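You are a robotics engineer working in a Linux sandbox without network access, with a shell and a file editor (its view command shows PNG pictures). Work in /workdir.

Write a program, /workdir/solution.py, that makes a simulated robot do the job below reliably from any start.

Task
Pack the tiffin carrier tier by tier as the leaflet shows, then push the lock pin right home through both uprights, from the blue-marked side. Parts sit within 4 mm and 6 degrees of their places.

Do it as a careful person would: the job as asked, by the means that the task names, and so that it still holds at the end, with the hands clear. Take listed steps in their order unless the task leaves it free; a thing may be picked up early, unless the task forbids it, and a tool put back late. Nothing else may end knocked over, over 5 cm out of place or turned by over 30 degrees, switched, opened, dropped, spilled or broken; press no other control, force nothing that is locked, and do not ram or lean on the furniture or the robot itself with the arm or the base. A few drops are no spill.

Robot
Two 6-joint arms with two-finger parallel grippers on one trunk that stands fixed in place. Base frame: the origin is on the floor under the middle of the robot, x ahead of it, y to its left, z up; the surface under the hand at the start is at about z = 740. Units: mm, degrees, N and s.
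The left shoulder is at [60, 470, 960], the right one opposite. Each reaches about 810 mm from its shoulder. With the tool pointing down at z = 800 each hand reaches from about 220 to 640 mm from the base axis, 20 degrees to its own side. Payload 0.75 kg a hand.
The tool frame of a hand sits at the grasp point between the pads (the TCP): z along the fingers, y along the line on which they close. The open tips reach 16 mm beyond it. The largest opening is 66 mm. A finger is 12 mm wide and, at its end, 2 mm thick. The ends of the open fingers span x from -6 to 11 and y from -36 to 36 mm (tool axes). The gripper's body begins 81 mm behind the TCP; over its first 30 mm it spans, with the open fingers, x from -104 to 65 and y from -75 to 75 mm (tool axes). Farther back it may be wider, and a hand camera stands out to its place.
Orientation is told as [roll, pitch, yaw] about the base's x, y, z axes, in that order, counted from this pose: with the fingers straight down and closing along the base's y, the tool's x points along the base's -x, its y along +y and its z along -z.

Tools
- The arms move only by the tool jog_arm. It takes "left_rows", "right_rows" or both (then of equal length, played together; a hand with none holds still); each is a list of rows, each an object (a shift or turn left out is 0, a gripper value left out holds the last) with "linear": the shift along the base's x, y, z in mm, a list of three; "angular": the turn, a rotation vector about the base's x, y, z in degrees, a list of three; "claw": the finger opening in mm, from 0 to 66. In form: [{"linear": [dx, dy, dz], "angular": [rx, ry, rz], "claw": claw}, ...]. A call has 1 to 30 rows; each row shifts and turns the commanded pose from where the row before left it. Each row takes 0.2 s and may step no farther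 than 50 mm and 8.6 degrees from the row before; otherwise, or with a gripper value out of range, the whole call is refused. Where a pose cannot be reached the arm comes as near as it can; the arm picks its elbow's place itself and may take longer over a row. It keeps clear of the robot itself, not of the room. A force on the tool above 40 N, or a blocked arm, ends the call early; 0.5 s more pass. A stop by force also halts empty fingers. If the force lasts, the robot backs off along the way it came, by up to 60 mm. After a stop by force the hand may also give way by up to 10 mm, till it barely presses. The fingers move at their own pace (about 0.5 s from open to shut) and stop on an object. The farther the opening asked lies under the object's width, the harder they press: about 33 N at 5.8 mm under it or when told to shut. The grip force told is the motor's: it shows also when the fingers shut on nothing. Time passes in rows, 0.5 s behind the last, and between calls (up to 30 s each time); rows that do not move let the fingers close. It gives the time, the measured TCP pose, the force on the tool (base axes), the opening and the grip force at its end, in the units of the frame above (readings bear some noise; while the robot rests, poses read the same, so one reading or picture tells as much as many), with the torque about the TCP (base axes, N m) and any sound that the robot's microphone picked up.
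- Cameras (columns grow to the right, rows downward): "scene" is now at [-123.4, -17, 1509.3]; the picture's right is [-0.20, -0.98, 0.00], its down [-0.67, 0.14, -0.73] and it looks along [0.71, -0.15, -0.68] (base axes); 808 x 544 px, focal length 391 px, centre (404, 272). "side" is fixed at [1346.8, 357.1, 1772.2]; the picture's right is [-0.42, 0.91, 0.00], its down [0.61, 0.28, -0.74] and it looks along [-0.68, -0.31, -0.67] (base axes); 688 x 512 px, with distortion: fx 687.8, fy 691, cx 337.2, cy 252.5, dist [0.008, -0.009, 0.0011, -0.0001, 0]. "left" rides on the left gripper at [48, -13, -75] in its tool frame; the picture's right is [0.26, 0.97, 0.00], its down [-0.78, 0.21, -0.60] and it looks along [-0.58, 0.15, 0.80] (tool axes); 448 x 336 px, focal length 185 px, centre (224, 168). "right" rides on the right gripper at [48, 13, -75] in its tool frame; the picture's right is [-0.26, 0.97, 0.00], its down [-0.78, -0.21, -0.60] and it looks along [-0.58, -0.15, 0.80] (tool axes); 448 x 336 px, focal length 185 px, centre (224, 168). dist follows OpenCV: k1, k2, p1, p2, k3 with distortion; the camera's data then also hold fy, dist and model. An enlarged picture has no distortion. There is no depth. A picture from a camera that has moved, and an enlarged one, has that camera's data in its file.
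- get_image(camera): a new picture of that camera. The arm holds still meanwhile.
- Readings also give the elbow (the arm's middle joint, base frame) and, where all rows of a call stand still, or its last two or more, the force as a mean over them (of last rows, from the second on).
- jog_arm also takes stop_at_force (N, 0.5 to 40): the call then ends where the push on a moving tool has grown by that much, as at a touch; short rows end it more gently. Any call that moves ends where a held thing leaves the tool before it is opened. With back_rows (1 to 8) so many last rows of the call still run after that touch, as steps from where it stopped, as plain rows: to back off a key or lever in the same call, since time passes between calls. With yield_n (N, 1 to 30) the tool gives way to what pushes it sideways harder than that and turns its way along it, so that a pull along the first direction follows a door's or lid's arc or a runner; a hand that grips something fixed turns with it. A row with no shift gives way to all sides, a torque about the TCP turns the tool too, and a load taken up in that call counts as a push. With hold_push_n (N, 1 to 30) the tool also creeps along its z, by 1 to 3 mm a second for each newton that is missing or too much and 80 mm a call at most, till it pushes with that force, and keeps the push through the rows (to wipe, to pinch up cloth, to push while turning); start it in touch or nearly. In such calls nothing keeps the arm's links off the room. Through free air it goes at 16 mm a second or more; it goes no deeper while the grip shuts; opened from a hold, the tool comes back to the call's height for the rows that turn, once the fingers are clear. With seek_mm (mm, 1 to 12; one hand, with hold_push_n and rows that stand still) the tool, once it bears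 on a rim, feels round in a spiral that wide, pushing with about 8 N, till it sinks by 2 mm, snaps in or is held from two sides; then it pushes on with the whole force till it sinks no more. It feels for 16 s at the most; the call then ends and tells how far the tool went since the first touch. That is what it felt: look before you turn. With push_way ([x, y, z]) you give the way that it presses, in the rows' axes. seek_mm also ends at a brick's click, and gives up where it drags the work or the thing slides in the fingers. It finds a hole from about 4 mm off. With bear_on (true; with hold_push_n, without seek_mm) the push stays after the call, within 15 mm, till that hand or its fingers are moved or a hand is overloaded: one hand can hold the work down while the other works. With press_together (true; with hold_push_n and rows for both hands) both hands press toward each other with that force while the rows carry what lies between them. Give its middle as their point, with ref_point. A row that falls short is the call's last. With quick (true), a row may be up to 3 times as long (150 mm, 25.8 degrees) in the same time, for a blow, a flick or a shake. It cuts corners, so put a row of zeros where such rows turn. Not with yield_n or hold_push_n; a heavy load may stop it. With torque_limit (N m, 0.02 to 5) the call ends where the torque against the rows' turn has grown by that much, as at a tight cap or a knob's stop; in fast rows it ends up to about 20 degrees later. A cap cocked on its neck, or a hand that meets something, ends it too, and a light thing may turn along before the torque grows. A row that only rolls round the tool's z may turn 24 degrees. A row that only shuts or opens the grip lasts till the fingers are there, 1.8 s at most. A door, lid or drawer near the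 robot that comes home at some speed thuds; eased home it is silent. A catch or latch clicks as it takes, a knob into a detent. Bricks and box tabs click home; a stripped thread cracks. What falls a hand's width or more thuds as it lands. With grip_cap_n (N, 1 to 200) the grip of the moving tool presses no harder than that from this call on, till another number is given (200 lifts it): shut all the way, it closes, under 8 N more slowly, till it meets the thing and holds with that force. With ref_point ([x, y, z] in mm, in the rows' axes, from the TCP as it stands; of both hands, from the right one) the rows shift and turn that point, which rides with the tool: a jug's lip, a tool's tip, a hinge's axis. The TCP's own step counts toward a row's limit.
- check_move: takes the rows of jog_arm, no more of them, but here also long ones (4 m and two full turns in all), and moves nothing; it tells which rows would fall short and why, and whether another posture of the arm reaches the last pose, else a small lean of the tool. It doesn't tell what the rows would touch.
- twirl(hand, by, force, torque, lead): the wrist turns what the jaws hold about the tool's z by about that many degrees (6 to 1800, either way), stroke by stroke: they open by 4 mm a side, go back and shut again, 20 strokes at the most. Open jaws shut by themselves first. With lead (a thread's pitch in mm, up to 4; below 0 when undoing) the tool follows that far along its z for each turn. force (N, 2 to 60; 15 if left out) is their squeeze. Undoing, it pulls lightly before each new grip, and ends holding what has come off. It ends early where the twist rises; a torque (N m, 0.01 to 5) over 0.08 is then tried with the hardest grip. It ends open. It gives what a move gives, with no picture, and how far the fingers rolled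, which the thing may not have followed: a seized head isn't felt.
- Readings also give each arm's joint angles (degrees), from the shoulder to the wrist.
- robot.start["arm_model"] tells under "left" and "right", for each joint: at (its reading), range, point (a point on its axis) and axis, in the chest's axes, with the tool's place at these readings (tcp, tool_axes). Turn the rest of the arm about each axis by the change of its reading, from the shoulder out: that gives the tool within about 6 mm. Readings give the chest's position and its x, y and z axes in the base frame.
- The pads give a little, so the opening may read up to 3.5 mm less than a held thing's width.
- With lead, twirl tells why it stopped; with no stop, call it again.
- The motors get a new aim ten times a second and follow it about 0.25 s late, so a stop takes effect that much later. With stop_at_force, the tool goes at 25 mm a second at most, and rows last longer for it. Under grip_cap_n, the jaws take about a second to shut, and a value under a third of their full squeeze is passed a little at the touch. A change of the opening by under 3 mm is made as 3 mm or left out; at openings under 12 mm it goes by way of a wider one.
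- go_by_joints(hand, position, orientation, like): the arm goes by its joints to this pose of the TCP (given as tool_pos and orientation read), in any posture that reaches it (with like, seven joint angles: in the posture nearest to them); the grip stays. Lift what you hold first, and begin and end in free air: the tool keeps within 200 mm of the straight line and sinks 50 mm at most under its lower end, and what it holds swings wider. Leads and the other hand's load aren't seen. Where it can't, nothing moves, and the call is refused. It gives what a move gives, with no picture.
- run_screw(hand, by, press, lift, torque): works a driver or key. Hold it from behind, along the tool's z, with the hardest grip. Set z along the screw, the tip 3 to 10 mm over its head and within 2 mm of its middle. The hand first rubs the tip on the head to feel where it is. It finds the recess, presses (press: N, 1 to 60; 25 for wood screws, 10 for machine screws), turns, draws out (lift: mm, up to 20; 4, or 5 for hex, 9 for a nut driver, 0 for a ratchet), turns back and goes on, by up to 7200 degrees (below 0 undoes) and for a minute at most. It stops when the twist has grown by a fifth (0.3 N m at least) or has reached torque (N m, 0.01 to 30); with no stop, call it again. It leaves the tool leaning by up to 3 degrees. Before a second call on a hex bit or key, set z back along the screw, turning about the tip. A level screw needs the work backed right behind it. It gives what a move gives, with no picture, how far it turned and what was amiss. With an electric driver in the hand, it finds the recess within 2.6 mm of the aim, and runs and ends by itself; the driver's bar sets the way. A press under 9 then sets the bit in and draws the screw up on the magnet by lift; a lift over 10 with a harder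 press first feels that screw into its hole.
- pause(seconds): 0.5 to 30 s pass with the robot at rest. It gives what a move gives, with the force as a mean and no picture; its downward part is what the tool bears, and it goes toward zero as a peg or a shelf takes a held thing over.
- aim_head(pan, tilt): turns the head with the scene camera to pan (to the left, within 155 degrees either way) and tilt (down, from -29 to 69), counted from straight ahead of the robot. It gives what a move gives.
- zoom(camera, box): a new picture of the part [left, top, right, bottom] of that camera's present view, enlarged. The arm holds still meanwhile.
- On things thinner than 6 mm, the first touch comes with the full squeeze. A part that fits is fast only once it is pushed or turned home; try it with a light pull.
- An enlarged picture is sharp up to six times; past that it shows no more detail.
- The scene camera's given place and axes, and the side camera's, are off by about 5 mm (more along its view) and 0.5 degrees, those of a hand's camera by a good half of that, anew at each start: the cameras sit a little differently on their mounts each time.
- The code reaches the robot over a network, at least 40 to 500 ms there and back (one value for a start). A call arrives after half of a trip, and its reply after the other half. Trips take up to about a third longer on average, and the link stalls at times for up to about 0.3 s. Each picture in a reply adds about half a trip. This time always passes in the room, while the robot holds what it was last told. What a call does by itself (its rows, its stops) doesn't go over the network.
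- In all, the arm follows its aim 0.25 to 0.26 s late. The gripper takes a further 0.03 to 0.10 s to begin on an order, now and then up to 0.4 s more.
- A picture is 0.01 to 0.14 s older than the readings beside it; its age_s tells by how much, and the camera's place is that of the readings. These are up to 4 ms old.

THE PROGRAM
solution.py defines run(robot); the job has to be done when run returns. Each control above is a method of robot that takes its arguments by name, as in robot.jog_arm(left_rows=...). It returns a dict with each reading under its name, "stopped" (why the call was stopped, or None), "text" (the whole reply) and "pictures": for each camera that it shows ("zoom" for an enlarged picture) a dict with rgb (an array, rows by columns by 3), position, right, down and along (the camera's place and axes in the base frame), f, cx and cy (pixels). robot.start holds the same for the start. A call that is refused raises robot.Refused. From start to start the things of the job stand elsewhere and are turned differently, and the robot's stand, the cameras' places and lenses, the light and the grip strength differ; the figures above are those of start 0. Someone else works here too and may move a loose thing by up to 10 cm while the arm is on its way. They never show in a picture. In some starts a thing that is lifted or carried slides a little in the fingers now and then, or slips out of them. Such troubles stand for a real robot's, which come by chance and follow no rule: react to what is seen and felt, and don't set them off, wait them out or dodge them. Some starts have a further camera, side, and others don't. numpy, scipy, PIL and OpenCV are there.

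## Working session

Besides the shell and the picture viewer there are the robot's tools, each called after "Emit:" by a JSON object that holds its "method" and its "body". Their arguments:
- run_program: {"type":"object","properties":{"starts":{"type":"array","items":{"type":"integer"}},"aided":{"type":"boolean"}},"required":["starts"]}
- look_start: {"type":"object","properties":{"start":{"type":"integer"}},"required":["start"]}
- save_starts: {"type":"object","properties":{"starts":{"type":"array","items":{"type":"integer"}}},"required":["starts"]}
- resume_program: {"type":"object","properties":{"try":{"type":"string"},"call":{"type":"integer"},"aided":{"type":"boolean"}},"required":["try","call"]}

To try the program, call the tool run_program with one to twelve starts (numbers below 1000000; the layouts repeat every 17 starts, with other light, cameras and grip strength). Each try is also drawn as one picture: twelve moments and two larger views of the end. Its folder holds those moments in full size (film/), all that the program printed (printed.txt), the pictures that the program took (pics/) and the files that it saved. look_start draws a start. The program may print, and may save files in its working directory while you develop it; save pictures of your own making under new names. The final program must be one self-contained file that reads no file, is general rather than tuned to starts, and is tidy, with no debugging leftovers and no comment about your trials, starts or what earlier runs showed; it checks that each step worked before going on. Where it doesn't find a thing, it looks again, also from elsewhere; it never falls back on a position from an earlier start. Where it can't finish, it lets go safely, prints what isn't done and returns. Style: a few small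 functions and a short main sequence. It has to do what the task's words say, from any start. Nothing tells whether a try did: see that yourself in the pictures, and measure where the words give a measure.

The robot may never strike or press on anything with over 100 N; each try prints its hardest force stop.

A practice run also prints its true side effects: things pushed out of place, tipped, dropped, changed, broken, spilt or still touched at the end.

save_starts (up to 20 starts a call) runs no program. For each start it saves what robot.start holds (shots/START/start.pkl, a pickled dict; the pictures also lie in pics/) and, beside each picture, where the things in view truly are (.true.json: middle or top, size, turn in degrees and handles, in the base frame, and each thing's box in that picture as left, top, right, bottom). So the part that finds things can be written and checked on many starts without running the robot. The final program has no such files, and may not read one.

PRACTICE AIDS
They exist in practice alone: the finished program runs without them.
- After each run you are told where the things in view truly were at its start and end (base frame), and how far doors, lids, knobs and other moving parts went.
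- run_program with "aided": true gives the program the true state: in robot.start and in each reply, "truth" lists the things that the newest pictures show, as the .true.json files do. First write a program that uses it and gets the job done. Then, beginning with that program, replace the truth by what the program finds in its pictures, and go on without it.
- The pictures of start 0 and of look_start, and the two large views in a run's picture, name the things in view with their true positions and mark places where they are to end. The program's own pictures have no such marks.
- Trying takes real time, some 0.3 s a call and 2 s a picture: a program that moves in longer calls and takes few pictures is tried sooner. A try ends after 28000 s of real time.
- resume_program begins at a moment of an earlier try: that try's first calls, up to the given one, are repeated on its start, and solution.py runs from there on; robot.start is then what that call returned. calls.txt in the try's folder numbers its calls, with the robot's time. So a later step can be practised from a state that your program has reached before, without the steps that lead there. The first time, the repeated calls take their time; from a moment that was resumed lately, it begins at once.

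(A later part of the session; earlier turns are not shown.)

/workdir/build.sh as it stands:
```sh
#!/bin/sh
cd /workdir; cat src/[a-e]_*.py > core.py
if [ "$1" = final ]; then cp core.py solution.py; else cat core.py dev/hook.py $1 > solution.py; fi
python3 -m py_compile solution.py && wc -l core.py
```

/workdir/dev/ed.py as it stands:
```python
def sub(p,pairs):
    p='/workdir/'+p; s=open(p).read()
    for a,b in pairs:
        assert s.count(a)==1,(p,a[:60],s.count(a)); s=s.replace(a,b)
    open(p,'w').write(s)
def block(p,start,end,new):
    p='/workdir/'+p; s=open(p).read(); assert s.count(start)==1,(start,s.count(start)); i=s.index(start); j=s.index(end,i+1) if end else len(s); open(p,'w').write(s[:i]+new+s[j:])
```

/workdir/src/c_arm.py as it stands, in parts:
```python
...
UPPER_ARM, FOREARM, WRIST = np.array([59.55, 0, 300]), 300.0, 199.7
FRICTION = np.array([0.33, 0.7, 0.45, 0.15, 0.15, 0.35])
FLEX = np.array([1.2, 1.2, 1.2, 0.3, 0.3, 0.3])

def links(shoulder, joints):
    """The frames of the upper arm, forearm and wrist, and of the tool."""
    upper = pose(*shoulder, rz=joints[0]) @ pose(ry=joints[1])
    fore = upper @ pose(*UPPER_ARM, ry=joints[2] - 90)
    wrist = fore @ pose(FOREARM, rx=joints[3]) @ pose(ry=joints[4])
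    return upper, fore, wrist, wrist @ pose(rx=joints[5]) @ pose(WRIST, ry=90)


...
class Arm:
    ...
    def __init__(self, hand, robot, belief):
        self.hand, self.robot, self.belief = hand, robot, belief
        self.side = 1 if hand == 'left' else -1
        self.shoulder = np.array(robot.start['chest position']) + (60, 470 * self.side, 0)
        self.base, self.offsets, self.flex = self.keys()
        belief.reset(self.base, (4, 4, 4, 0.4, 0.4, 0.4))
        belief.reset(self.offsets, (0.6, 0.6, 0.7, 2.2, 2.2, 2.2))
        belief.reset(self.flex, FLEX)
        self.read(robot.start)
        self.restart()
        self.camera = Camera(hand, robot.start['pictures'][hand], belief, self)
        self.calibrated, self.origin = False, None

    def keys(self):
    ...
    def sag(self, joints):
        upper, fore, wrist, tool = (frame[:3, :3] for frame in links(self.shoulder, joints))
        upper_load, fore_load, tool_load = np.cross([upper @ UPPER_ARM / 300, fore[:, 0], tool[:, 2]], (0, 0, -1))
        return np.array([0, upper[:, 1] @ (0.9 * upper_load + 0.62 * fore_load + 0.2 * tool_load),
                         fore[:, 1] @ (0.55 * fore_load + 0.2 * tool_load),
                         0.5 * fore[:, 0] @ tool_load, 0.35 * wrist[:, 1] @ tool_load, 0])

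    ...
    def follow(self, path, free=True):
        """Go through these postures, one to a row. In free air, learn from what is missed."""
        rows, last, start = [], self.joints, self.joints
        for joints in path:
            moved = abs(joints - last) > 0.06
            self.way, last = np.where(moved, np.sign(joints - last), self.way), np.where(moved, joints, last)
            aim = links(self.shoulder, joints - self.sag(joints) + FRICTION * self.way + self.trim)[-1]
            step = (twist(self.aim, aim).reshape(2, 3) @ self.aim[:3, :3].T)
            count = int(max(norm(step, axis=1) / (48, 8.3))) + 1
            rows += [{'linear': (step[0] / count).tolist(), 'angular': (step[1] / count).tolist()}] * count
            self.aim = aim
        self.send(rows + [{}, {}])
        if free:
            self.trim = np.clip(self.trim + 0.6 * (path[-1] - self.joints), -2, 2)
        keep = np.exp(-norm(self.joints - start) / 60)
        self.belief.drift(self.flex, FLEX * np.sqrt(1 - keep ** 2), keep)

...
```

```bash
cd /workdir && sed -n 145,196p runs/021_start13/log.txt | cut -c1-220; cat runs/021_start13/printed.txt | tail -20 | cut -c1-300
```

```text
 98  192   tight 0
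100  203  move left 46 to [ 209.1  599.2 1090.2] miss [-1.2 -1.   0.1] [ 0.1 -0.4 -0.3] q [ 40. -38. 118.   2.  88.   1.] F [4.5, 0.8, 4.2] o 20.5
100  203   tight 0
102  213  move right 42 to [ 573.8 -248.6  860.2] miss [ 1.2  0.4 -1.4] [-0.   0.3  0.1] q [19. 49. 52. 12. 80. 86.] F [-9.0, -4.7, 0.1] o 65.9
103  215  claw 31 31.0
104  215    fingers True sc 0.96 n 74 d [-2.8 -0.3  4.7 -0.1 -0.  -0. ] 
105  215    right/rice box True sc 0.92 n 127 d [ 4.1  8.8 -0.5  0.2 -0.5  2.5] err [1.4 6.3 0.5] h1.2 l0.0/0
106  218  move right 5 to [ 570.3 -242.4  820.1] miss [-0.2 -0.7 -1.7] [ 0.4 -0.  -0. ] q [19. 52. 55. 12. 76. 82.] F [3.6, 0.8, 2.3] o 31.0
107  218    right/rice box True sc 0.89 n 129 d [ 0.   0.2 -0.6 -0.4  0.1 -0. ] err [1.5 6.2 0.3] h1.2 l0.1/0
108  220  move right 5 to [ 568.  -233.4  788.2] miss [0.1 1.8 0.9] [-0.   0.  -0.2] q [20. 54. 56. 13. 71. 82.] F [1.8, 1.2, 3.2] o 31.0
109  220    right/rice box True sc 0.82 n 123 d [ 0.2 -0.2 -0.1  0.2  0.1  0. ] err [1.3 6.2 0.5] h1.2 l0.0/0
110  222  move right 1 to [ 567.4 -234.7  787.1] miss [-0.4  0.4 -0.5] [ 0.2 -0.1  0.1] q [20. 54. 57. 13. 71. 82.] F [13.9, 5.5, -3.9] o 31.0
111  223  claw 0 13.8
112  226 TEXT ['stopped in row 7 (right hand): the held thing left the tool; the commanded pose is now the measured one']
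113  227 PRINT Looking again: the right arm was stopped: stopped in row 7 (right hand): the held thing left the tool; the commanded pose is now the measured one
113  227 REGROUP
113  227 UNLOAD rice box
113  227 PARK
113  227 PARK
113  227   tight 0
115  238  move right 44 to [ 207.6 -600.3 1089.5] miss [-2.5 -0.1 -0.5] [ 0.5 -0.2  0.3] q [-42. -37. 117.  -0.  90.  -4.] F [5.5, -2.1, 3.5] o 0.0
116  238    scene/frame True sc 0.78 n 301 d [-0.3  0.6 -1.4  0.1  0.1  0.2] err [-0.1  2.7  0.5] h0.7 l0.1/0
117  238    scene/yellow tier True sc 0.85 n 344 d [0.2 1.7 2.  0.1 0.  0. ] err [-2.3  4.  -2.5] h0.5 l0.0/0
118  238    scene/red tier True sc 0.82 n 282 d [-1.5  0.4  1.5  0.1  0.1 -0. ] err [-1.7  5.7 -3. ] h0.5 l0.1/0
119  238    scene/lid True sc 0.90 n 164 d [-1.1 -0.5  1.1  0.1 -0.3  0. ] err [ 0.3  5.5 -3.4] h90.0 l0.0/0
120  238    scene/curry box True sc 0.86 n 150 d [-1.4 -4.1  5.2 -0.1 -0.1 -0.1] err [1.9 4.3 0. ] h0.1 l0.0/0
121  238    scene/curry box True sc 0.81 n 153 d [-2.1 -3.8  4.8 -0.1 -0.1 -0.1] err [ 3.3  4.4 -0.4] h0.4 l0.0/0
122  238    scene/rice box True sc 0.69 n 160 d [ 4.2 -1.4  3.4 -0.1 -0.1 -0. ] err [-2.4  8.4  4.2] h0.1 l6.9/7
123  238    scene/chutney pot True sc 0.79 n 129 d [ 0.8 -0.3 -1.3  0.   0.  -0. ] err [ 4.3  2.2 -4.5] h22.0 l0.0/0
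124  238    scene/chutney pot True sc 0.76 n 127 d [ 0.3  0.6 -0.9  0.  -0.1 -0. ] err [ 5.4  2.1 -4.6] h0.0 l0.0/0
125  238    scene/chutney pot True sc 0.73 n 127 d [ 0.4 -0.2 -0.5 -0.  -0.1  0. ] err [ 5.9  2.1 -4.1] h-180.0 l0.0/0
126  238    scene/chutney pot True sc 0.82 n 127 d [-2.  -3.1 -6.3  0.1 -0.1  0. ] err [2.4 2.4 0.3] h101.0 l0.0/0
127  238    scene/lock pin True sc 0.62 n 140 d [-0.6 -0.8 -1.2 -0.   0.3 -0. ] err [ 4.8  1.8 -3.5] h2.2 l0.0/90
129  238    find scene rice box [ 574.6 -237.7  745. ] x1 True sc 0.65 0.65 0.52 n 156 d [ 8.9 -2.1  7.7  0.9 -8.6 21.1] err [-0.2  7.   0.6] h1.2 l8.6/11
129  238 SURVEY missing [] fences 2046
129  238   choose rice box 2 ('1.9', 'rice box', 'right', 'lean 12', array([ 584.7, -347.9,  751.2]), array([349.3, -24.3, 750. ]), '-104', 'in') 
129  238 PLAN ('1.9', 'rice box', 'right', 'lean 12', array([ 584.7, -347.9,  751.2]), array([349.3, -24.3, 750. ]), '-104', 'in') cpu 0
129  238 PICK rice box
129  238 PARK
129  238   tight 0
131  259  move right 43 to [ 596.2 -363.8  859.3] miss [-0.3  1.6 -3.1] [ 0.3  0.6 -0.3] q [ 6. 50. 51. 12. 85. 97.] F [-17.0, -3.1, 0.4] o 0.0
132  260  claw 31 31.0
133  260    right/rice box True sc 0.92 n 124 d [-4.8  1.7 -3.6 -0.9  0.1  0.9] err [0.5 6.9 1.2] h0.3 l6.8/7
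134  263  move right 6 to [ 595.2 -359.9  818.8] miss [-0.2 -0.1 -1.5] [0.2 0.1 0.1] q [ 6. 52. 54. 12. 80. 95.] F [1.5, -0.8, 3.2] o 31.0
135  263    right/rice box True sc 0.89 n 128 d [-0.1 -0.3 -0.1 -0.5 -0.1  0. ] err [0.6 6.8 1. ] h0.3 l6.8/7
136  265  move right 5 to [ 592.1 -352.3  785.4] miss [ 0.2  1.  -0.5] [-0.1 -0.3 -0.1] q [ 7. 55. 56. 12. 75. 95.] F [1.6, -0.9, 4.9] o 31.0
137  265    right/rice box True sc 0.81 n 123 d [-0.1 -0.4 -0.2  0.2  0.1  0.1] err [0.6 6.9 1. ] h0.3 l6.7/7
138  267  claw 0 13.8
139  269 TEXT ['stopped in row 6 (right hand): the held thing left the tool; the commanded pose is now the measured one']
140  270 PRINT Looking again: the right arm was stopped: stopped in row 6 (right hand): the held thing left the tool; the commanded pose is now the measured one
140  270 REGROUP
140  270 UNLOAD rice box
113 Looking again: the right arm was stopped: stopped in row 7 (right hand): the held thing left the tool; the commanded pose is now the measured one
140 Looking again: the right arm was stopped: stopped in row 6 (right hand): the held thing left the tool; the commanded pose is now the measured one
679 The carrier is packed and locked.
```

```bash
cd /workdir && cat > /tmp/e.py <<'EOF'
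import sys; sys.path.insert(0,'dev')
from ed import *
sub('src/c_arm.py',[
("FRICTION = np.array([0.33, 0.7, 0.45, 0.15, 0.15, 0.35])\n",
 "FRICTION, FRICTION_PER_SAG = np.array([0.33, 0.42, 0.36, 0.15, 0.15, 0.35]), np.array([0, 0.28, 0.18, 0, 0, 0])\n"),
("        self.calibrated, self.origin = False, None\n","        self.calibrated, self.origin, self.friction = False, None, FRICTION\n"),
("""            aim = links(self.shoulder, joints - self.sag(joints) + FRICTION * self.way + self.trim)[-1]
""","""            sag = self.sag(joints)
            drag = self.way * (self.friction + FRICTION_PER_SAG * abs(sag))
            aim = links(self.shoulder, joints - sag + drag + self.trim)[-1]
"""),
("""        if free:
            self.trim = np.clip(self.trim + 0.6 * (path[-1] - self.joints), -2, 2)
""","""        missed, short = free * (path[-1] - self.joints), len(path) < 8
        self.trim = np.clip(self.trim + (0.4 if short else 0.6) * missed, -2, 2)
        self.friction = np.clip(self.friction + 0.1 * short * missed * self.way, 0, 1.5)
"""),
])
EOF
python3 /tmp/e.py && ./build.sh && grep -n "LINE_UP\|PRINT" runs/021_start6/log.txt | sed -n '/lock pin/p' | head -20; sed -n 1180,1226p runs/021_start6/log.txt | cut -c1-200
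```

```text
1553 core.py
1184:638 1362 LINE_UP lock pin 160 1.0
1225:662 1393 PRINT Looking again: the lock pin cannot be lined up
1248:672 1409 LINE_UP lock pin 160 1.0
1289:696 1441 LINE_UP lock pin 147 2
1324:714 1465 LINE_UP lock pin 100 2
1332:717 1469 LINE_UP lock pin 50 2
1341:721 1475 LINE_UP lock pin 22 1.0
1378:741 1502 LINE_UP lock pin 9 1.2
637 1357    scene/frame True sc 0.77 n 250 d [ 0.   0.6 -1.3  0.1  0.1 -0. ] err [-0.   1.4  0.5] h-0.1 l0.1/0
637 1357    scene/red tier True sc 0.86 n 129 d [ 0.2 -0.6  1.4  0.2 -0.7 -0.6] err [-0.1  2.1 -0. ] h-0.0 l0.1/0
637 1357    scene/lock pin True sc 0.85 n 124 d [-0.8 -0.8  1.7  0.   0.4  0.3] err [ 1.6  1.7 -0.3] h-86.5 l0.2/90
638 1362  move right 5 to [ 309.  -256.1  917.5] miss [ 0.1 -0.5 -2.4] [-0.4  0.   0.2] q [ 41.  -0. 119.   0.  60. -48.] F [0.3, 1.3, 3.5] o 22.7
638 1362 LINE_UP lock pin 160 1.0
639 1364  move right 3 to [ 308.2 -239.5  919.4] miss [-0.8  0.1 -0.6] [-0.3  0.3 -0.2] q [ 43.   2. 116.   0.  61. -46.] F [-5.1, -5.8, -2.0] o 22.7
640 1366  move right 1 to [ 309.8 -240.1  922.3] miss [ 0.8 -0.5  2.2] [ 0.6 -0.2  0.3] q [ 43.   1. 116.  -0.  60. -45.] F [5.7, 5.1, -0.8] o 22.7
641 1367  move right 1 to [ 308.3 -240.6  918.4] miss [-0.8 -1.  -1.6] [-0.2  0.3  0. ] q [ 43.   2. 116.   0.  60. -46.] F [-5.9, -4.8, -1.1] o 22.7
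642 1369  move right 1 to [ 308.7 -239.3  921.8] miss [-0.4  0.3  1.8] [-0.  -0.2 -0.1] q [ 43.   1. 116.   0.  61. -46.] F [-1.9, 0.5, -6.1] o 22.7
643 1369    right/frame True sc 0.82 n 209 d [ 0.3  0.3 -0.7  0.2 -0.2  0. ] err [0.1 1.5 0.5] h-0.2 l0.1/0
643 1369    right/red tier True sc 0.78 n 79 d [ 0.2 -0.5  0.8 -0.2 -0.1 -0. ] err [-0.1  2.1 -0. ] h0.0 l0.1/0
643 1369    right/lock pin True sc 0.84 n 129 d [ 0.2 -0.  -0.4 -0.  -0.1  0. ] err [1.1 1.5 0.3] h-88.1 l0.4/90
644 1369    scene/frame True sc 0.76 n 252 d [ 0.   0.8 -1.6  0.1  0.1  0. ] err [0.  1.4 0.5] h-0.2 l0.1/0
644 1369    scene/red tier True sc 0.84 n 129 d [ 0.3 -0.8  1.6  0.2 -0.7 -0.5] err [-0.1  2.1 -0. ] h-0.1 l0.1/0
644 1369    scene/lock pin True sc 0.86 n 124 d [ 0.1 -0.8  0.2  0.   0.3  0.2] err [ 1.3  0.7 -0.6] h-89.0 l0.1/90
645 1372  move right 1 to [ 308.8 -238.6  918.8] miss [-0.1  1.  -1.3] [ 0.1  0.1 -0.2] q [ 43.   1. 116.  -0.  60. -45.] F [1.8, -0.3, 3.6] o 22.7
646 1374  move right 1 to [ 308.8 -239.4  921.3] miss [0.  0.2 1.2] [ 0.2 -0.4  0.2] q [ 43.   1. 116.   0.  60. -45.] F [6.0, 5.6, -1.3] o 22.7
647 1376  move right 1 to [ 308.3 -239.7  918.6] miss [-0.5 -0.1 -1.5] [-0.3  0.4 -0.3] q [ 43.   2. 116.  -0.  61. -46.] F [-6.0, -6.0, -1.8] o 22.7
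648 1377  move right 1 to [ 310.1 -239.7  921.3] miss [ 1.3 -0.   1.2] [ 0.2 -0.5  0.3] q [ 43.   1. 116.   0.  60. -46.] F [5.7, 6.1, -1.1] o 22.7
649 1377    right/frame True sc 0.82 n 210 d [-0.3 -0.1  0.  -0.1  0.   0.1] err [0.1 1.5 0.5] h-0.1 l0.2/0
649 1377    right/red tier True sc 0.83 n 67 d [-0.7 -0.2  0.3 -0.4 -0.2  0. ] err [-0.1  2.2 -0. ] h0.1 l0.1/0
649 1377    right/lock pin True sc 0.77 n 134 d [ 0.2  0.  -0.4 -0.  -0.1 -0.1] err [ 1.1  1.  -0. ] h-89.5 l0.5/90
650 1377    scene/frame True sc 0.77 n 253 d [ 0.   0.7 -1.3  0.1  0.1 -0. ] err [0.1 1.5 0.5] h-0.1 l0.2/0
650 1377    scene/red tier True sc 0.85 n 129 d [ 0.3 -0.6  1.3  0.2 -0.7 -0.6] err [-0.1  2.1 -0. ] h-0.0 l0.2/0
650 1377    scene/lock pin True sc 0.88 n 124 d [-0.2  0.3  0.  -0.   0.3  0.1] err [ 0.7  0.9 -0.2] h-89.5 l0.4/90
651 1380  move right 1 to [ 308.1 -239.6  919.1] miss [-0.8  0.  -1.1] [-0.2  0.6 -0.2] q [ 43.   2. 116.  -0.  61. -45.] F [-3.7, -5.6, -1.5] o 22.7
652 1382  move right 1 to [ 309.6 -239.2  921.6] miss [0.7 0.4 1.4] [ 0.2 -0.2 -0.2] q [ 43.   1. 116.   0.  60. -46.] F [6.4, 6.9, -1.3] o 22.7
653 1384  move right 1 to [ 307.9 -240.7  918.1] miss [-0.9 -1.1 -2.1] [-0.6  0.3  0.4] q [ 43.   2. 116.   0.  61. -46.] F [0.9, 1.3, 2.9] o 22.7
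654 1385  move right 1 to [ 309.1 -238.3  922.7] miss [0.2 1.3 2.5] [ 0.6 -0.4 -0.4] q [ 43.   1. 116.   0.  60. -46.] F [-0.4, -0.5, -5.3] o 22.7
655 1385    right/frame True sc 0.81 n 210 d [-0.  -0.9 -1.2 -0.1 -0.3  0. ] err [0.  1.4 0.5] h-0.2 l0.2/0
655 1385    right/red tier True sc 0.82 n 75 d [-0.2 -0.4  0.  -0.4 -0.  -0.2] err [-0.2  2.1 -0. ] h-0.1 l0.2/0
655 1385    right/lock pin True sc 0.80 n 129 d [ 0.2 -0.  -0.4 -0.  -0.2 -0. ] err [ 0.6  0.6 -0.1] h-91.9 l1.0/90
656 1385    scene/frame True sc 0.77 n 253 d [-0.1  0.8 -1.4  0.1  0.1  0.1] err [-0.1  1.5  0.5] h-0.2 l0.2/0
656 1385    scene/red tier True sc 0.84 n 128 d [ 0.3 -0.5  1.3  0.2 -0.7 -0.5] err [-0.2  2.1 -0. ] h-0.1 l0.2/0
656 1385    scene/lock pin True sc 0.88 n 124 d [-0.1 -1.6 -1.   0.   0.3  0.2] err [ 0.9  0.9 -0.1] h-91.8 l0.9/90
657 1389  move right 1 to [ 308.3 -239.6  919. ] miss [-0.1  0.  -1.3] [-0.3  0.3  0.4] q [ 43.   1. 116.   0.  61. -45.] F [-5.1, -4.4, -1.0] o 22.7
658 1390  move right 1 to [ 309.  -239.3  921.7] miss [0.5 0.3 1.5] [ 0.1 -0.3 -0. ] q [ 43.   1. 116.   0.  60. -46.] F [5.6, 6.7, -0.9] o 22.7
659 1392  move right 1 to [ 307.7 -240.8  916.5] miss [-0.8 -1.2 -3.8] [-0.1  0.3 -0. ] q [ 43.   1. 117.   0.  60. -45.] F [-0.3, -0.2, 0.9] o 22.7
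660 1393  move right 1 to [ 308.  -239.   923.7] miss [-0.4  0.6  3.5] [-0.  -0.3 -0.1] q [ 43.   1. 116.   0.  61. -46.] F [1.2, 1.5, -4.7] o 22.7
661 1393    right/frame True sc 0.84 n 208 d [-0.6  1.1 -0.7  0.   0.1  0.1] err [0.2 1.4 0.5] h-0.1 l0.2/0
661 1393    right/red tier True sc 0.82 n 78 d [ 0.3 -0.3  0.7 -0.4 -0.2  0.1] err [0.  2.1 0. ] h0.1 l0.2/0
661 1393    right/lock pin True sc 0.88 n 134 d [ 0.2 -0.  -0.5 -0.  -0.1 -0. ] err [1.1 1.9 0.3] h-87.1 l0.2/90
662 1393    scene/frame True sc 0.76 n 253 d [-0.1  0.6 -1.4  0.1  0.1 -0. ] err [0.1 1.5 0.5] h-0.1 l0.2/0
662 1393    scene/red tier True sc 0.85 n 130 d [ 0.3 -0.7  1.3  0.2 -0.6 -0.6] err [-0.1  2.1 -0. ] h-0.0 l0.2/0
662 1393    scene/lock pin True sc 0.86 n 124 d [-0.2 -0.3  0.   0.   0.3  0.1] err [ 0.9  0.8 -0.6] h-87.1 l0.1/90
662 1393 PRINT Looking again: the lock pin cannot be lined up
662 1393 REGROUP
```

Emit:
{"method": "run_program", "body": {"starts": [34,35,36,37,41,42,43,45,50], "aided": true}}

```text
start 34: the program ran to its end; ended at 979 s after 603 calls; force stops 0; side effects: none; picture: runs/022_start34/film.png
truly, at the start (base frame, mm): tiffin frame middle [528.0, -103.0, 829.0], turned -121.0 degrees; green tier middle [397.0, 118.0, 773.0], turned 47.0 degrees; rice box middle [398.0, -572.0, 757.0], turned -169.0 degrees; rice box middle [584.0, -439.0, 766.0], turned -90.0 degrees; yellow tier middle [392.0, 264.0, 773.0], turned -43.0 degrees; chutney pot middle [352.0, -58.0, 757.0], turned 2.0 degrees; chutney pot middle [429.0, -345.0, 766.0], turned 83.0 degrees; chutney pot middle [427.0, -406.0, 766.0], turned -90.0 degrees; chutney pot middle [354.0, -163.0, 757.0], turned -118.0 degrees; red tier middle [538.0, 269.0, 773.0], turned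 47.0 degrees; curry box middle [548.0, -328.0, 766.0], turned 169.0 degrees; curry box middle [504.0, -439.0, 766.0], turned -90.0 degrees; tiffin lid middle [609.0, 77.0, 762.0], turned -172.0 degrees; lock pin middle [363.0, -372.0, 761.0], turned 93.0 degrees; pot board middle [475.0, -370.0, 750.0], turned -90.0 degrees; tier board middle [468.0, 194.0, 744.0], turned -88.0 degrees
truly, at the end (base frame, mm): tiffin frame middle [358.0, -35.0, 829.0], turned -120.0 degrees; green tier middle [358.0, -35.0, 768.0], turned 60.0 degrees; rice box middle [334.0, -20.0, 767.0], turned 60.0 degrees; rice box middle [383.0, -49.0, 767.0], turned -120.0 degrees; yellow tier middle [359.0, -35.0, 811.0], turned -119.0 degrees; chutney pot middle [326.0, -45.0, 810.0], turned -103.0 degrees; chutney pot middle [393.0, -25.0, 810.0], turned 99.0 degrees; chutney pot middle [367.0, -68.0, 810.0], turned -180.0 degrees; chutney pot middle [350.0, -3.0, 810.0], turned -73.0 degrees; red tier middle [358.0, -35.0, 854.0], turned 60.0 degrees; curry box middle [333.0, -22.0, 853.0], turned 61.0 degrees; curry box middle [384.0, -50.0, 853.0], turned -119.0 degrees; tiffin lid middle [359.0, -36.0, 886.0], turned 159.0 degrees; lock pin middle [356.0, -40.0, 903.0], turned -146.0 degrees
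603 The carrier is packed and locked.

start 35: the program ran to its end; ended at 590 s after 338 calls; force stops 0; side effects: none; picture: runs/022_start35/film.png
truly, at the start (base frame, mm): tiffin frame middle [535.0, 14.0, 829.0], turned -37.0 degrees; green tier middle [461.0, 228.0, 773.0], turned 48.0 degrees; rice box middle [667.0, -165.0, 766.0], turned 72.0 degrees; rice box middle [675.0, -396.0, 764.0], turned -34.0 degrees; yellow tier middle [455.0, 373.0, 773.0], turned -42.0 degrees; chutney pot middle [525.0, -484.0, 757.0], turned -173.0 degrees; chutney pot middle [477.0, -234.0, 766.0], turned -90.0 degrees; chutney pot middle [477.0, -306.0, 766.0], turned -90.0 degrees; chutney pot middle [677.0, -289.0, 763.0], turned 92.0 degrees; red tier middle [600.0, 380.0, 773.0], turned 48.0 degrees; curry box middle [554.0, -201.0, 766.0], turned -90.0 degrees; curry box middle [554.0, -339.0, 766.0], turned -90.0 degrees; tiffin lid middle [607.0, 234.0, 762.0], turned -87.0 degrees; lock pin middle [413.0, -272.0, 761.0], turned 91.0 degrees; pot board middle [525.0, -270.0, 750.0], turned -90.0 degrees; tier board middle [531.0, 304.0, 744.0], turned -87.0 degrees
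truly, at the end (base frame, mm): tiffin frame middle [394.0, -39.0, 829.0], turned -82.0 degrees; green tier middle [393.0, -38.0, 768.0], turned -82.0 degrees; rice box middle [667.0, -165.0, 766.0], turned 72.0 degrees; rice box middle [675.0, -396.0, 764.0], turned -34.0 degrees; yellow tier middle [455.0, 373.0, 773.0], turned -42.0 degrees; chutney pot middle [525.0, -484.0, 757.0], turned -173.0 degrees; chutney pot middle [477.0, -234.0, 766.0], turned -90.0 degrees; chutney pot middle [477.0, -306.0, 766.0], turned -90.0 degrees; chutney pot middle [677.0, -289.0, 763.0], turned 92.0 degrees; red tier middle [600.0, 380.0, 773.0], turned 48.0 degrees; curry box middle [554.0, -201.0, 766.0], turned -90.0 degrees; curry box middle [554.0, -339.0, 766.0], turned -90.0 degrees; tiffin lid middle [607.0, 234.0, 762.0], turned -87.0 degrees; lock pin middle [413.0, -272.0, 761.0], turned 91.0 degrees
127 Looking again: the rice box is not under the hand
152 Looking again: the rice box is not under the hand
175 Looking again: the rice box is not under the hand
198 Looking again: the rice box is not under the hand
221 Looking again: the rice box is not under the hand
244 Looking again: the rice box is not under the hand
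267 Looking again: the rice box is not under the hand
290 Looking again: the rice box is not under the hand
313 Looking again: the rice box is not under the hand
336 Looking again: the rice box is not under the hand
336 Giving up: packing the rice box did not work out
338 Not packed: rice box, yellow tier, chutney pot, red tier, curry box, lid, lock pin

start 36: the program ran to its end; ended at 907 s after 570 calls; force stops 0; side effects: none; picture: runs/022_start36/film.png
truly, at the start (base frame, mm): tiffin frame middle [487.0, -76.0, 829.0], turned -170.0 degrees; green tier middle [419.0, 157.0, 773.0], turned 161.0 degrees; rice box middle [580.0, -254.0, 766.0], turned -87.0 degrees; rice box middle [651.0, -510.0, 757.0], turned 26.0 degrees; yellow tier middle [397.0, 417.0, 770.0], turned 0.0 degrees; chutney pot middle [349.0, -90.0, 757.0], turned -45.0 degrees; chutney pot middle [425.0, -297.0, 766.0], turned -87.0 degrees; chutney pot middle [429.0, -368.0, 766.0], turned -87.0 degrees; chutney pot middle [623.0, -147.0, 757.0], turned 97.0 degrees; red tier middle [624.0, 279.0, 772.0], turned 173.0 degrees; curry box middle [500.0, -259.0, 766.0], turned -87.0 degrees; curry box middle [395.0, -506.0, 761.0], turned -155.0 degrees; tiffin lid middle [590.0, 140.0, 762.0], turned -90.0 degrees; lock pin middle [363.0, -338.0, 761.0], turned 95.0 degrees; tier board middle [471.0, 234.0, 744.0], turned -97.0 degrees; pot board middle [475.0, -330.0, 750.0], turned -87.0 degrees
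truly, at the end (base frame, mm): tiffin frame middle [356.0, -30.0, 829.0], turned -121.0 degrees; green tier middle [355.0, -30.0, 768.0], turned -121.0 degrees; rice box middle [330.0, -16.0, 767.0], turned 59.0 degrees; rice box middle [380.0, -46.0, 767.0], turned -121.0 degrees; yellow tier middle [356.0, -30.0, 811.0], turned -120.0 degrees; chutney pot middle [365.0, -63.0, 810.0], turned -76.0 degrees; chutney pot middle [389.0, -21.0, 810.0], turned -71.0 degrees; chutney pot middle [347.0, 2.0, 810.0], turned -12.0 degrees; chutney pot middle [323.0, -39.0, 810.0], turned -99.0 degrees; red tier middle [356.0, -30.0, 854.0], turned 60.0 degrees; curry box middle [330.0, -15.0, 853.0], turned 60.0 degrees; curry box middle [381.0, -45.0, 853.0], turned -120.0 degrees; tiffin lid middle [356.0, -31.0, 886.0], turned -121.0 degrees; lock pin middle [352.0, -35.0, 903.0], turned 170.0 degrees
208 Looking again: the yellow tier is not under the hand
570 The carrier is packed and locked.

start 37: the program ran to its end; ended at 406 s after 315 calls; force stops 0; side effects: none; picture: runs/022_start37/film.png
truly, at the start (base frame, mm): tiffin frame middle [490.0, -77.0, 829.0], turned 11.0 degrees; green tier middle [452.0, 177.0, 773.0], turned 47.0 degrees; rice box middle [634.0, -53.0, 757.0], turned 85.0 degrees; rice box middle [655.0, -413.0, 762.0], turned -174.0 degrees; yellow tier middle [446.0, 323.0, 773.0], turned -43.0 degrees; chutney pot middle [631.0, -324.0, 762.0], turned -22.0 degrees; chutney pot middle [427.0, -284.0, 766.0], turned -90.0 degrees; chutney pot middle [440.0, -344.0, 766.0], turned -2.0 degrees; chutney pot middle [665.0, -218.0, 757.0], turned 62.0 degrees; red tier middle [592.0, 329.0, 773.0], turned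 47.0 degrees; curry box middle [504.0, -251.0, 766.0], turned -90.0 degrees; curry box middle [464.0, -516.0, 757.0], turned -28.0 degrees; tiffin lid middle [598.0, 183.0, 762.0], turned -88.0 degrees; lock pin middle [363.0, -322.0, 761.0], turned 91.0 degrees; tier board middle [522.0, 253.0, 744.0], turned -88.0 degrees; pot board middle [475.0, -320.0, 750.0], turned -90.0 degrees
truly, at the end (base frame, mm): tiffin frame middle [348.0, -58.0, 829.0], turned -90.0 degrees; green tier middle [347.0, -56.0, 768.0], turned -91.0 degrees; rice box middle [616.0, 3.0, 757.0], turned 89.0 degrees; rice box middle [319.0, -56.0, 767.0], turned 88.0 degrees; yellow tier middle [446.0, 323.0, 773.0], turned -43.0 degrees; chutney pot middle [631.0, -324.0, 762.0], turned -22.0 degrees; chutney pot middle [427.0, -284.0, 766.0], turned -90.0 degrees; chutney pot middle [440.0, -344.0, 766.0], turned -2.0 degrees; chutney pot middle [665.0, -218.0, 757.0], turned 62.0 degrees; red tier middle [592.0, 329.0, 773.0], turned 47.0 degrees; curry box middle [504.0, -251.0, 766.0], turned -90.0 degrees; curry box middle [464.0, -516.0, 757.0], turned -28.0 degrees; tiffin lid middle [598.0, 183.0, 762.0], turned -88.0 degrees; lock pin middle [363.0, -322.0, 761.0], turned 91.0 degrees
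185 Looking again: there is no way to pack the rice box
209 Looking again: the rice box is not under the hand
224 Looking again: there is no way to pack the rice box
237 Looking again: there is no way to pack the rice box
250 Looking again: there is no way to pack the rice box
263 Looking again: there is no way to pack the rice box
276 Looking again: there is no way to pack the rice box
289 Looking again: there is no way to pack the rice box
302 Looking again: there is no way to pack the rice box
315 Looking again: there is no way to pack the rice box
315 Giving up: packing the rice box did not work out
315 Not packed: rice box, yellow tier, chutney pot, red tier, curry box, lid, lock pin

start 41: the program ran to its end; ended at 1406 s after 661 calls; force stops 0; side effects: none; picture: runs/022_start41/film.png
truly, at the start (base frame, mm): tiffin frame middle [547.0, -54.0, 829.0], turned 81.0 degrees; green tier middle [402.0, 187.0, 773.0], turned 45.0 degrees; rice box middle [632.0, -288.0, 764.0], turned -4.0 degrees; rice box middle [597.0, -379.0, 766.0], turned -25.0 degrees; yellow tier middle [402.0, 333.0, 773.0], turned -45.0 degrees; chutney pot middle [602.0, -176.0, 764.0], turned -120.0 degrees; chutney pot middle [427.0, -284.0, 766.0], turned -90.0 degrees; chutney pot middle [471.0, -351.0, 766.0], turned -155.0 degrees; chutney pot middle [377.0, -503.0, 757.0], turned 81.0 degrees; red tier middle [548.0, 333.0, 773.0], turned 45.0 degrees; curry box middle [504.0, -251.0, 766.0], turned -90.0 degrees; curry box middle [493.0, -502.0, 762.0], turned -87.0 degrees; tiffin lid middle [548.0, 187.0, 762.0], turned -90.0 degrees; lock pin middle [363.0, -322.0, 761.0], turned 87.0 degrees; tier board middle [475.0, 260.0, 744.0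], turned -90.0 degrees; pot board middle [475.0, -320.0, 750.0], turned -90.0 degrees
truly, at the end (base frame, mm): tiffin frame middle [356.0, -32.0, 829.0], turned -89.0 degrees; green tier middle [356.0, -31.0, 768.0], turned -89.0 degrees; rice box middle [385.0, -32.0, 767.0], turned -89.0 degrees; rice box middle [327.0, -32.0, 767.0], turned 91.0 degrees; yellow tier middle [355.0, -32.0, 811.0], turned -89.0 degrees; chutney pot middle [333.0, -56.0, 810.0], turned 139.0 degrees; chutney pot middle [331.0, -8.0, 810.0], turned 2.0 degrees; chutney pot middle [379.0, -7.0, 810.0], turned -123.0 degrees; chutney pot middle [380.0, -56.0, 810.0], turned -22.0 degrees; red tier middle [357.0, -32.0, 854.0], turned -89.0 degrees; curry box middle [328.0, -32.0, 853.0], turned 91.0 degrees; curry box middle [386.0, -31.0, 853.0], turned -90.0 degrees; tiffin lid middle [356.0, -33.0, 886.0], turned -119.0 degrees; lock pin middle [356.0, -38.0, 903.0], turned -116.0 degrees
661 The carrier is packed and locked.

start 42: the program ran to its end; ended at 1103 s after 658 calls; force stops 0; side effects: none; picture: runs/022_start42/film.png
truly, at the start (base frame, mm): tiffin frame middle [552.0, 31.0, 829.0], turned 98.0 degrees; green tier middle [393.0, 276.0, 773.0], turned 47.0 degrees; rice box middle [379.0, 33.0, 757.0], turned 50.0 degrees; rice box middle [608.0, -312.0, 766.0], turned -56.0 degrees; yellow tier middle [387.0, 422.0, 773.0], turned -43.0 degrees; chutney pot middle [298.0, -249.0, 757.0], turned -2.0 degrees; chutney pot middle [427.0, -184.0, 766.0], turned -90.0 degrees; chutney pot middle [465.0, -261.0, 766.0], turned -62.0 degrees; chutney pot middle [421.0, -418.0, 757.0], turned 4.0 degrees; red tier middle [533.0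, 429.0, 773.0], turned 47.0 degrees; curry box middle [504.0, -151.0, 766.0], turned -90.0 degrees; curry box middle [532.0, -424.0, 757.0], turned 167.0 degrees; tiffin lid middle [539.0, 282.0, 762.0], turned -88.0 degrees; lock pin middle [363.0, -222.0, 761.0], turned 91.0 degrees; pot board middle [475.0, -220.0, 750.0], turned -90.0 degrees; tier board middle [463.0, 353.0, 744.0], turned -88.0 degrees
truly, at the end (base frame, mm): tiffin frame middle [349.0, -8.0, 829.0], turned -119.0 degrees; green tier middle [350.0, -8.0, 768.0], turned -119.0 degrees; rice box middle [324.0, 7.0, 767.0], turned 60.0 degrees; rice box middle [375.0, -22.0, 767.0], turned -120.0 degrees; yellow tier middle [349.0, -8.0, 811.0], turned -119.0 degrees; chutney pot middle [316.0, -17.0, 810.0], turned -150.0 degrees; chutney pot middle [382.0, 1.0, 810.0], turned -89.0 degrees; chutney pot middle [358.0, -40.0, 810.0], turned -166.0 degrees; chutney pot middle [339.0, 24.0, 810.0], turned 95.0 degrees; red tier middle [350.0, -8.0, 854.0], turned -119.0 degrees; curry box middle [324.0, 7.0, 853.0], turned 60.0 degrees; curry box middle [375.0, -22.0, 853.0], turned -119.0 degrees; tiffin lid middle [350.0, -8.0, 886.0], turned -132.0 degrees; lock pin middle [346.0, -13.0, 903.0], turned -150.0 degrees
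251 Looking again: the right arm was stopped: stopped in row 5 (right hand): the held thing left the tool; the commanded pose is now the measured one
658 The carrier is packed and locked.

start 43: the program ran to its end; ended at 913 s after 548 calls; force stops 0; side effects: none; picture: runs/022_start43/film.png
truly, at the start (base frame, mm): tiffin frame middle [453.0, -14.0, 829.0], turned 13.0 degrees; green tier middle [351.0, 189.0, 773.0], turned 43.0 degrees; rice box middle [563.0, -181.0, 766.0], turned 141.0 degrees; rice box middle [537.0, -369.0, 766.0], turned -87.0 degrees; yellow tier middle [355.0, 335.0, 773.0], turned -47.0 degrees; chutney pot middle [697.0, -396.0, 757.0], turned 24.0 degrees; chutney pot middle [375.0, -272.0, 766.0], turned -87.0 degrees; chutney pot middle [378.0, -344.0, 766.0], turned -87.0 degrees; chutney pot middle [378.0, -205.0, 766.0], turned 65.0 degrees; red tier middle [501.0, 331.0, 773.0], turned 43.0 degrees; curry box middle [450.0, -235.0, 766.0], turned -87.0 degrees; curry box middle [330.0, -503.0, 757.0], turned -175.0 degrees; tiffin lid middle [497.0, 184.0, 762.0], turned -92.0 degrees; lock pin middle [312.0, -313.0, 761.0], turned 95.0 degrees; pot board middle [424.0, -305.0, 750.0], turned -87.0 degrees; tier board middle [426.0, 260.0, 744.0], turned -92.0 degrees
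truly, at the end (base frame, mm): tiffin frame middle [318.0, -47.0, 829.0], turned -90.0 degrees; green tier middle [318.0, -47.0, 768.0], turned -90.0 degrees; rice box middle [346.0, -47.0, 767.0], turned -90.0 degrees; rice box middle [290.0, -48.0, 767.0], turned 90.0 degrees; yellow tier middle [317.0, -47.0, 811.0], turned -90.0 degrees; chutney pot middle [294.0, -71.0, 810.0], turned -110.0 degrees; chutney pot middle [295.0, -24.0, 810.0], turned 3.0 degrees; chutney pot middle [341.0, -71.0, 810.0], turned -146.0 degrees; chutney pot middle [341.0, -24.0, 810.0], turned 93.0 degrees; red tier middle [318.0, -47.0, 854.0], turned -90.0 degrees; curry box middle [348.0, -46.0, 853.0], turned -90.0 degrees; curry box middle [289.0, -47.0, 853.0], turned 91.0 degrees; tiffin lid middle [318.0, -48.0, 886.0], turned -121.0 degrees; lock pin middle [317.0, -53.0, 903.0], turned -122.0 degrees
497 Looking again: the lock pin is not under the hand
548 The carrier is packed and locked.

start 45: the program ran to its end; ended at 892 s after 566 calls; force stops 0; side effects: none; picture: runs/022_start45/film.png
truly, at the start (base frame, mm): tiffin frame middle [435.0, 51.0, 829.0], turned 164.0 degrees; green tier middle [351.0, 246.0, 773.0], turned 42.0 degrees; rice box middle [534.0, -201.0, 766.0], turned -90.0 degrees; rice box middle [534.0, -339.0, 766.0], turned -90.0 degrees; yellow tier middle [360.0, 392.0, 773.0], turned -48.0 degrees; chutney pot middle [578.0, -57.0, 757.0], turned -75.0 degrees; chutney pot middle [377.0, -234.0, 766.0], turned -90.0 degrees; chutney pot middle [377.0, -306.0, 766.0], turned -90.0 degrees; chutney pot middle [686.0, -359.0, 757.0], turned -97.0 degrees; red tier middle [506.0, 383.0, 773.0], turned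 42.0 degrees; curry box middle [454.0, -201.0, 766.0], turned -90.0 degrees; curry box middle [372.0, -468.0, 757.0], turned 173.0 degrees; tiffin lid middle [497.0, 237.0, 762.0], turned -93.0 degrees; lock pin middle [313.0, -272.0, 761.0], turned 93.0 degrees; tier board middle [429.0, 315.0, 744.0], turned -93.0 degrees; pot board middle [425.0, -270.0, 750.0], turned -90.0 degrees
truly, at the end (base frame, mm): tiffin frame middle [337.0, -2.0, 829.0], turned -120.0 degrees; green tier middle [337.0, -3.0, 768.0], turned -119.0 degrees; rice box middle [363.0, -17.0, 767.0], turned -119.0 degrees; rice box middle [311.0, 11.0, 767.0], turned 61.0 degrees; yellow tier middle [337.0, -3.0, 811.0], turned -120.0 degrees; chutney pot middle [304.0, -11.0, 810.0], turned 75.0 degrees; chutney pot middle [329.0, 29.0, 810.0], turned -30.0 degrees; chutney pot middle [345.0, -35.0, 810.0], turned 136.0 degrees; chutney pot middle [370.0, 6.0, 810.0], turned -97.0 degrees; red tier middle [337.0, -2.0, 854.0], turned -120.0 degrees; curry box middle [312.0, 13.0, 853.0], turned 60.0 degrees; curry box middle [362.0, -16.0, 853.0], turned -120.0 degrees; tiffin lid middle [337.0, -3.0, 886.0], turned -108.0 degrees; lock pin middle [335.0, -8.0, 903.0], turned 150.0 degrees
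566 The carrier is packed and locked.

start 50: the program ran to its end; ended at 939 s after 612 calls; force stops 0; side effects: none; picture: runs/022_start50/film.png
truly, at the start (base frame, mm): tiffin frame middle [475.0, -98.0, 829.0], turned 83.0 degrees; green tier middle [373.0, 143.0, 773.0], turned 41.0 degrees; rice box middle [559.0, -283.0, 766.0], turned -47.0 degrees; rice box middle [494.0, -418.0, 766.0], turned -161.0 degrees; yellow tier middle [382.0, 289.0, 773.0], turned -49.0 degrees; chutney pot middle [350.0, -21.0, 757.0], turned 34.0 degrees; chutney pot middle [366.0, -315.0, 766.0], turned -155.0 degrees; chutney pot middle [389.0, -413.0, 766.0], turned 12.0 degrees; chutney pot middle [720.0, -376.0, 757.0], turned 79.0 degrees; red tier middle [528.0, 279.0, 773.0], turned 41.0 degrees; curry box middle [454.0, -301.0, 766.0], turned -90.0 degrees; curry box middle [609.0, -576.0, 757.0], turned -156.0 degrees; tiffin lid middle [519.0, 133.0, 762.0], turned -94.0 degrees; lock pin middle [313.0, -372.0, 761.0], turned 90.0 degrees; tier board middle [450.0, 211.0, 744.0], turned -94.0 degrees; pot board middle [425.0, -370.0, 750.0], turned -90.0 degrees
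truly, at the end (base frame, mm): tiffin frame middle [303.0, -60.0, 829.0], turned -89.0 degrees; green tier middle [303.0, -60.0, 768.0], turned -90.0 degrees; rice box middle [273.0, -59.0, 767.0], turned 90.0 degrees; rice box middle [330.0, -60.0, 767.0], turned -90.0 degrees; yellow tier middle [303.0, -60.0, 811.0], turned -89.0 degrees; chutney pot middle [326.0, -34.0, 810.0], turned 95.0 degrees; chutney pot middle [327.0, -84.0, 810.0], turned 130.0 degrees; chutney pot middle [279.0, -36.0, 810.0], turned 133.0 degrees; chutney pot middle [280.0, -83.0, 810.0], turned -85.0 degrees; red tier middle [304.0, -60.0, 854.0], turned -89.0 degrees; curry box middle [333.0, -59.0, 853.0], turned -89.0 degrees; curry box middle [274.0, -59.0, 853.0], turned 91.0 degrees; tiffin lid middle [302.0, -60.0, 887.0], turned -108.0 degrees; lock pin middle [304.0, -65.0, 903.0], turned -28.0 degrees
268 Looking again: the chutney pot is not under the hand
612 The carrier is packed and locked.
```

```bash
cd /workdir && grep -n "" runs/022_start35/log.txt | awk -F'[: ]+' '{print}' | sed -n '/PLAN.*rice box/,$p' | head -60 | cut -c1-210
```

```text
172:122  200 PLAN ('3.6', 'rice box', 'left', 'lean 12', array([259.2, 270.2, 759.7]), array([359.3, -44.3, 750. ]), '98', 'in') cpu 0
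173:122  200 PICK rice box
174:122  200 PARK
175:123  206  move left 18 to [317.7 -58.7 942.2] miss [-3.5 -2.3 -5. ] [ 0.  -0.   0.5] q [-62.  44.  44.  -2.  82.  21.] F [-3.6, 8.2, -3.2] o 19.6
176:123  206   tight 0
177:125  214  move left 31 to [245.3 246.6 872.3] miss [-0.8 -2.2  2.7] [ 0.4 -0.   0.2] q [-56.   4. 124.  13.  61. -37.] F [3.8, -6.3, -1.6] o 19.6
178:126  217  claw 31 30.6
179:127  217    left/rice box False sc 0.34 0.33 0.32 n 96 d [ -5.6 -14.2  26.4  -1.2   9.5  12.7] err [-409.8  431.8   10.5] h173.9 l17.3/14
180:127  217 PRINT Looking again: the rice box is not under the hand
181:127  217 REGROUP
182:127  217 PARK
183:127  217   tight 0
184:129  228  move left 41 to [ 209.4  597.3 1089. ] miss [-0.5 -2.8 -0.9] [-0.1 -0.5  0.2] q [ 39. -37. 117.   1.  91.   2.] F [2.3, -1.8, -3.0] o 30.6
185:129  228 PARK
186:130  228    scene/frame True sc 0.77 n 304 d [ 0.4  1.4 -3.  -0.3 -0.  -0.1] err [-9.1 -1.9  0.5] h0.1 l0.2/0
187:131  228    scene/yellow tier True sc 0.82 n 337 d [ 0.3  1.1  1.2  0.2 -0.   0. ] err [-5.7 -1.8 -3.1] h-0.6 l0.1/0
188:132  228    scene/red tier True sc 0.86 n 276 d [-0.5  0.2  0.4  0.1  0.1 -0. ] err [-4.5 -2.5 -3.6] h-0.6 l0.1/0
189:133  228    scene/lid True sc 0.87 n 163 d [ 0.1 -0.5  0.2  0.3  0.1 -0. ] err [-4.8 -2.4 -3.9] h-3.0 l0.0/0
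190:134  228    scene/curry box True sc 0.88 n 152 d [-1.3 -2.7  3.  -0.1 -0.1 -0. ] err [-8.2 -2.9 -1.5] h-0.3 l0.0/0
191:135  228    scene/curry box True sc 0.91 n 150 d [-0.9 -3.2  3.5 -0.1 -0.1 -0. ] err [-8.1 -2.9 -1.2] h-0.5 l0.1/0
192:136  228    scene/rice box True sc 0.77 n 161 d [-4.4 -0.8  2.6  0.   0.  -0. ] err [-14.9  -0.5   4.3] h-0.3 l11.7/12
193:137  228    scene/chutney pot True sc 0.77 n 129 d [-0.5  0.2 -0.7 -0.  -0.   0. ] err [-5.2 -3.9 -4.8] h-90.0 l0.0/0
194:138  228    scene/chutney pot True sc 0.83 n 125 d [-4.8 -6.3 -7.4  0.1  0.   0. ] err [-8.7 -2.8 -0.6] h-97.0 l0.0/0
195:139  228    scene/chutney pot True sc 0.77 n 126 d [ 1.4 -0.7 -1.7  0.  -0.   0. ] err [-5.1 -4.4 -5.1] h90.0 l0.0/0
196:140  228    scene/lock pin True sc 0.81 n 142 d [-0.6 -0.8 -1.1 -0.   0.2  0.2] err [-6.7 -3.4 -3.6] h-1.3 l0.0/90
197:142  228    find scene rice box [ 661.8 -168.3  745. ] x1 False sc 0.45 0.44 0.41 n 159 d [ 45.2  -1.1 -27.7  11.1 -18.7  -1.4] 
198:143  228    find scene rice box [607.8 521.  745. ] x1 False sc 0.36 0.34 0.34 n 156 d [ 17.2  -3.9  -2.8   2.9 -13.5  16.8] 
199:144  228    find scene rice box [225.3 292.7 745. ] x1 True sc 0.61 0.52 0.50 n 161 d [ 0.8 40.2 14.7 10.5 18.1  5.3] err [-405.5  435.2    2. ] h175.2 l21.2/14
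200:145  228    find scene chutney pot [ 667.3 -291.8  745. ] x1 False sc 0.46 0.46 0.46 n 126 d [-2.4  2.5 -1.1  5.1 -0.8 -0. ] 
201:146  228    find scene chutney pot [798.  -9. 745.] x1 False sc 0.44 0.42 0.42 n 126 d [-8.9 -7.6  9.2  4.6 -2.3  0. ] 
202:146  228 SURVEY missing ['chutney pot'] fences 1569
203:146  228   choose rice box 2 ('3.6', 'rice box', 'left', 'lean 12', array([263.9, 274.8, 751.5]), array([359. , -44.3, 750. ]), '98', 'in') 
204:146  228 PLAN ('3.6', 'rice box', 'left', 'lean 12', array([263.9, 274.8, 751.5]), array([359. , -44.3, 750. ]), '98', 'in') cpu 1
205:146  228 PICK rice box
206:146  228 PARK
207:146  228   tight 0
208:148  265  move left 42 to [248.2 245.  855.4] miss [ 0.6  0.5 -3.9] [-0.2  0.8 -0. ] q [-58.   9. 122.  17.  63. -43.] F [1.0, 0.9, 3.4] o 30.6
209:149  266  claw 31 30.6
210:150  266    left/rice box True sc 0.61 0.42 0.29 n 134 d [  1.7  15.5 -43.8  -4.5  -4.1  26.1] err [-380.6  437.4  -31. ] h-159.6 l15.1/14
211:151  271  move left 11 to [284.5 263.3 789.1] miss [ 1.3 -0.9 -0.9] [-0.1  0.3 -0.5] q [-45.  18. 125.  10.  45. -53.] F [1.4, -2.3, 3.1] o 30.6
212:152  271    left/rice box False sc 0.55 0.38 0.26 n 132 d [  4.   19.5 -62.  -14.3  -5.3  -1.3] err [-380.6  437.4  -31. ] h-159.6 l15.1/14
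213:152  271 PRINT Looking again: the rice box is not under the hand
214:152  271 REGROUP
215:152  271 PARK
216:152  271   tight 0
217:154  281  move left 39 to [ 208.5  597.3 1088.2] miss [-1.9 -2.9 -1.4] [-0.1 -0.5  0.4] q [ 40. -37. 117.   1.  91.   2.] F [0.6, -1.5, -5.3] o 30.6
218:154  281 PARK
219:155  281    scene/frame True sc 0.77 n 304 d [ 0.4  2.1 -3.9 -0.4  0.1 -0.2] err [-9.1 -1.9  0.5] h0.0 l0.0/0
220:156  281    scene/yellow tier True sc 0.82 n 337 d [ 0.2  0.7  0.8  0.1 -0.  -0. ] err [-5.6 -2.  -3.2] h-0.7 l0.1/0
221:157  281    scene/red tier True sc 0.86 n 276 d [-0.2  0.1  0.2  0.1  0.1 -0. ] err [-4.3 -2.7 -3.7] h-0.6 l0.1/0
222:158  281    scene/lid True sc 0.87 n 163 d [-0.   0.1 -0.2  0.3  0.1 -0. ] err [-4.7 -2.6 -3.9] h-3.0 l0.1/0
223:159  281    scene/curry box True sc 0.87 n 152 d [-1.  -2.1  2.3 -0.1 -0.1 -0. ] err [-8.5 -2.8 -1.3] h-0.3 l0.1/0
224:160  281    scene/curry box True sc 0.90 n 150 d [-0.7 -2.5  2.8 -0.1 -0.1 -0. ] err [-8.4 -2.8 -1. ] h-0.6 l0.1/0
225:161  281    scene/rice box True sc 0.77 n 161 d [-3.5 -0.6  2.  -0.   0.   0. ] err [-15.4  -0.3   4.6] h-0.3 l11.7/12
226:162  281    scene/chutney pot True sc 0.78 n 129 d [-0.3  0.1 -0.5 -0.1 -0.   0. ] err [-5.1 -3.9 -5. ] h-90.0 l0.0/0
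227:163  281    scene/chutney pot True sc 0.83 n 124 d [-4.3 -5.7 -6.7  0.   0.   0. ] err [-8.1 -3.3 -1.6] h-97.0 l0.0/0
228:164  281    scene/chutney pot True sc 0.77 n 126 d [ 1.1 -0.6 -1.4  0.  -0.   0. ] err [-5.  -4.4 -5.4] h90.0 l0.0/0
229:165  281    scene/lock pin True sc 0.81 n 142 d [-0.6 -0.9 -1.2 -0.   0.2  0.1] err [-6.6 -3.4 -3.9] h-1.2 l0.0/90
230:167  281    find scene rice box [ 661.3 -168.6  745. ] x1 False sc 0.44 0.41 0.41 n 160 d [ -2.7  -3.1  -5.1 -14.   -1.   15.9] 
231:168  281    find scene rice box [608.6 520.9 745. ] x1 False sc 0.34 0.33 0.33 n 156 d [  7.3  -5.9  -3.8   6.9 -10.2  -8.5] 
```

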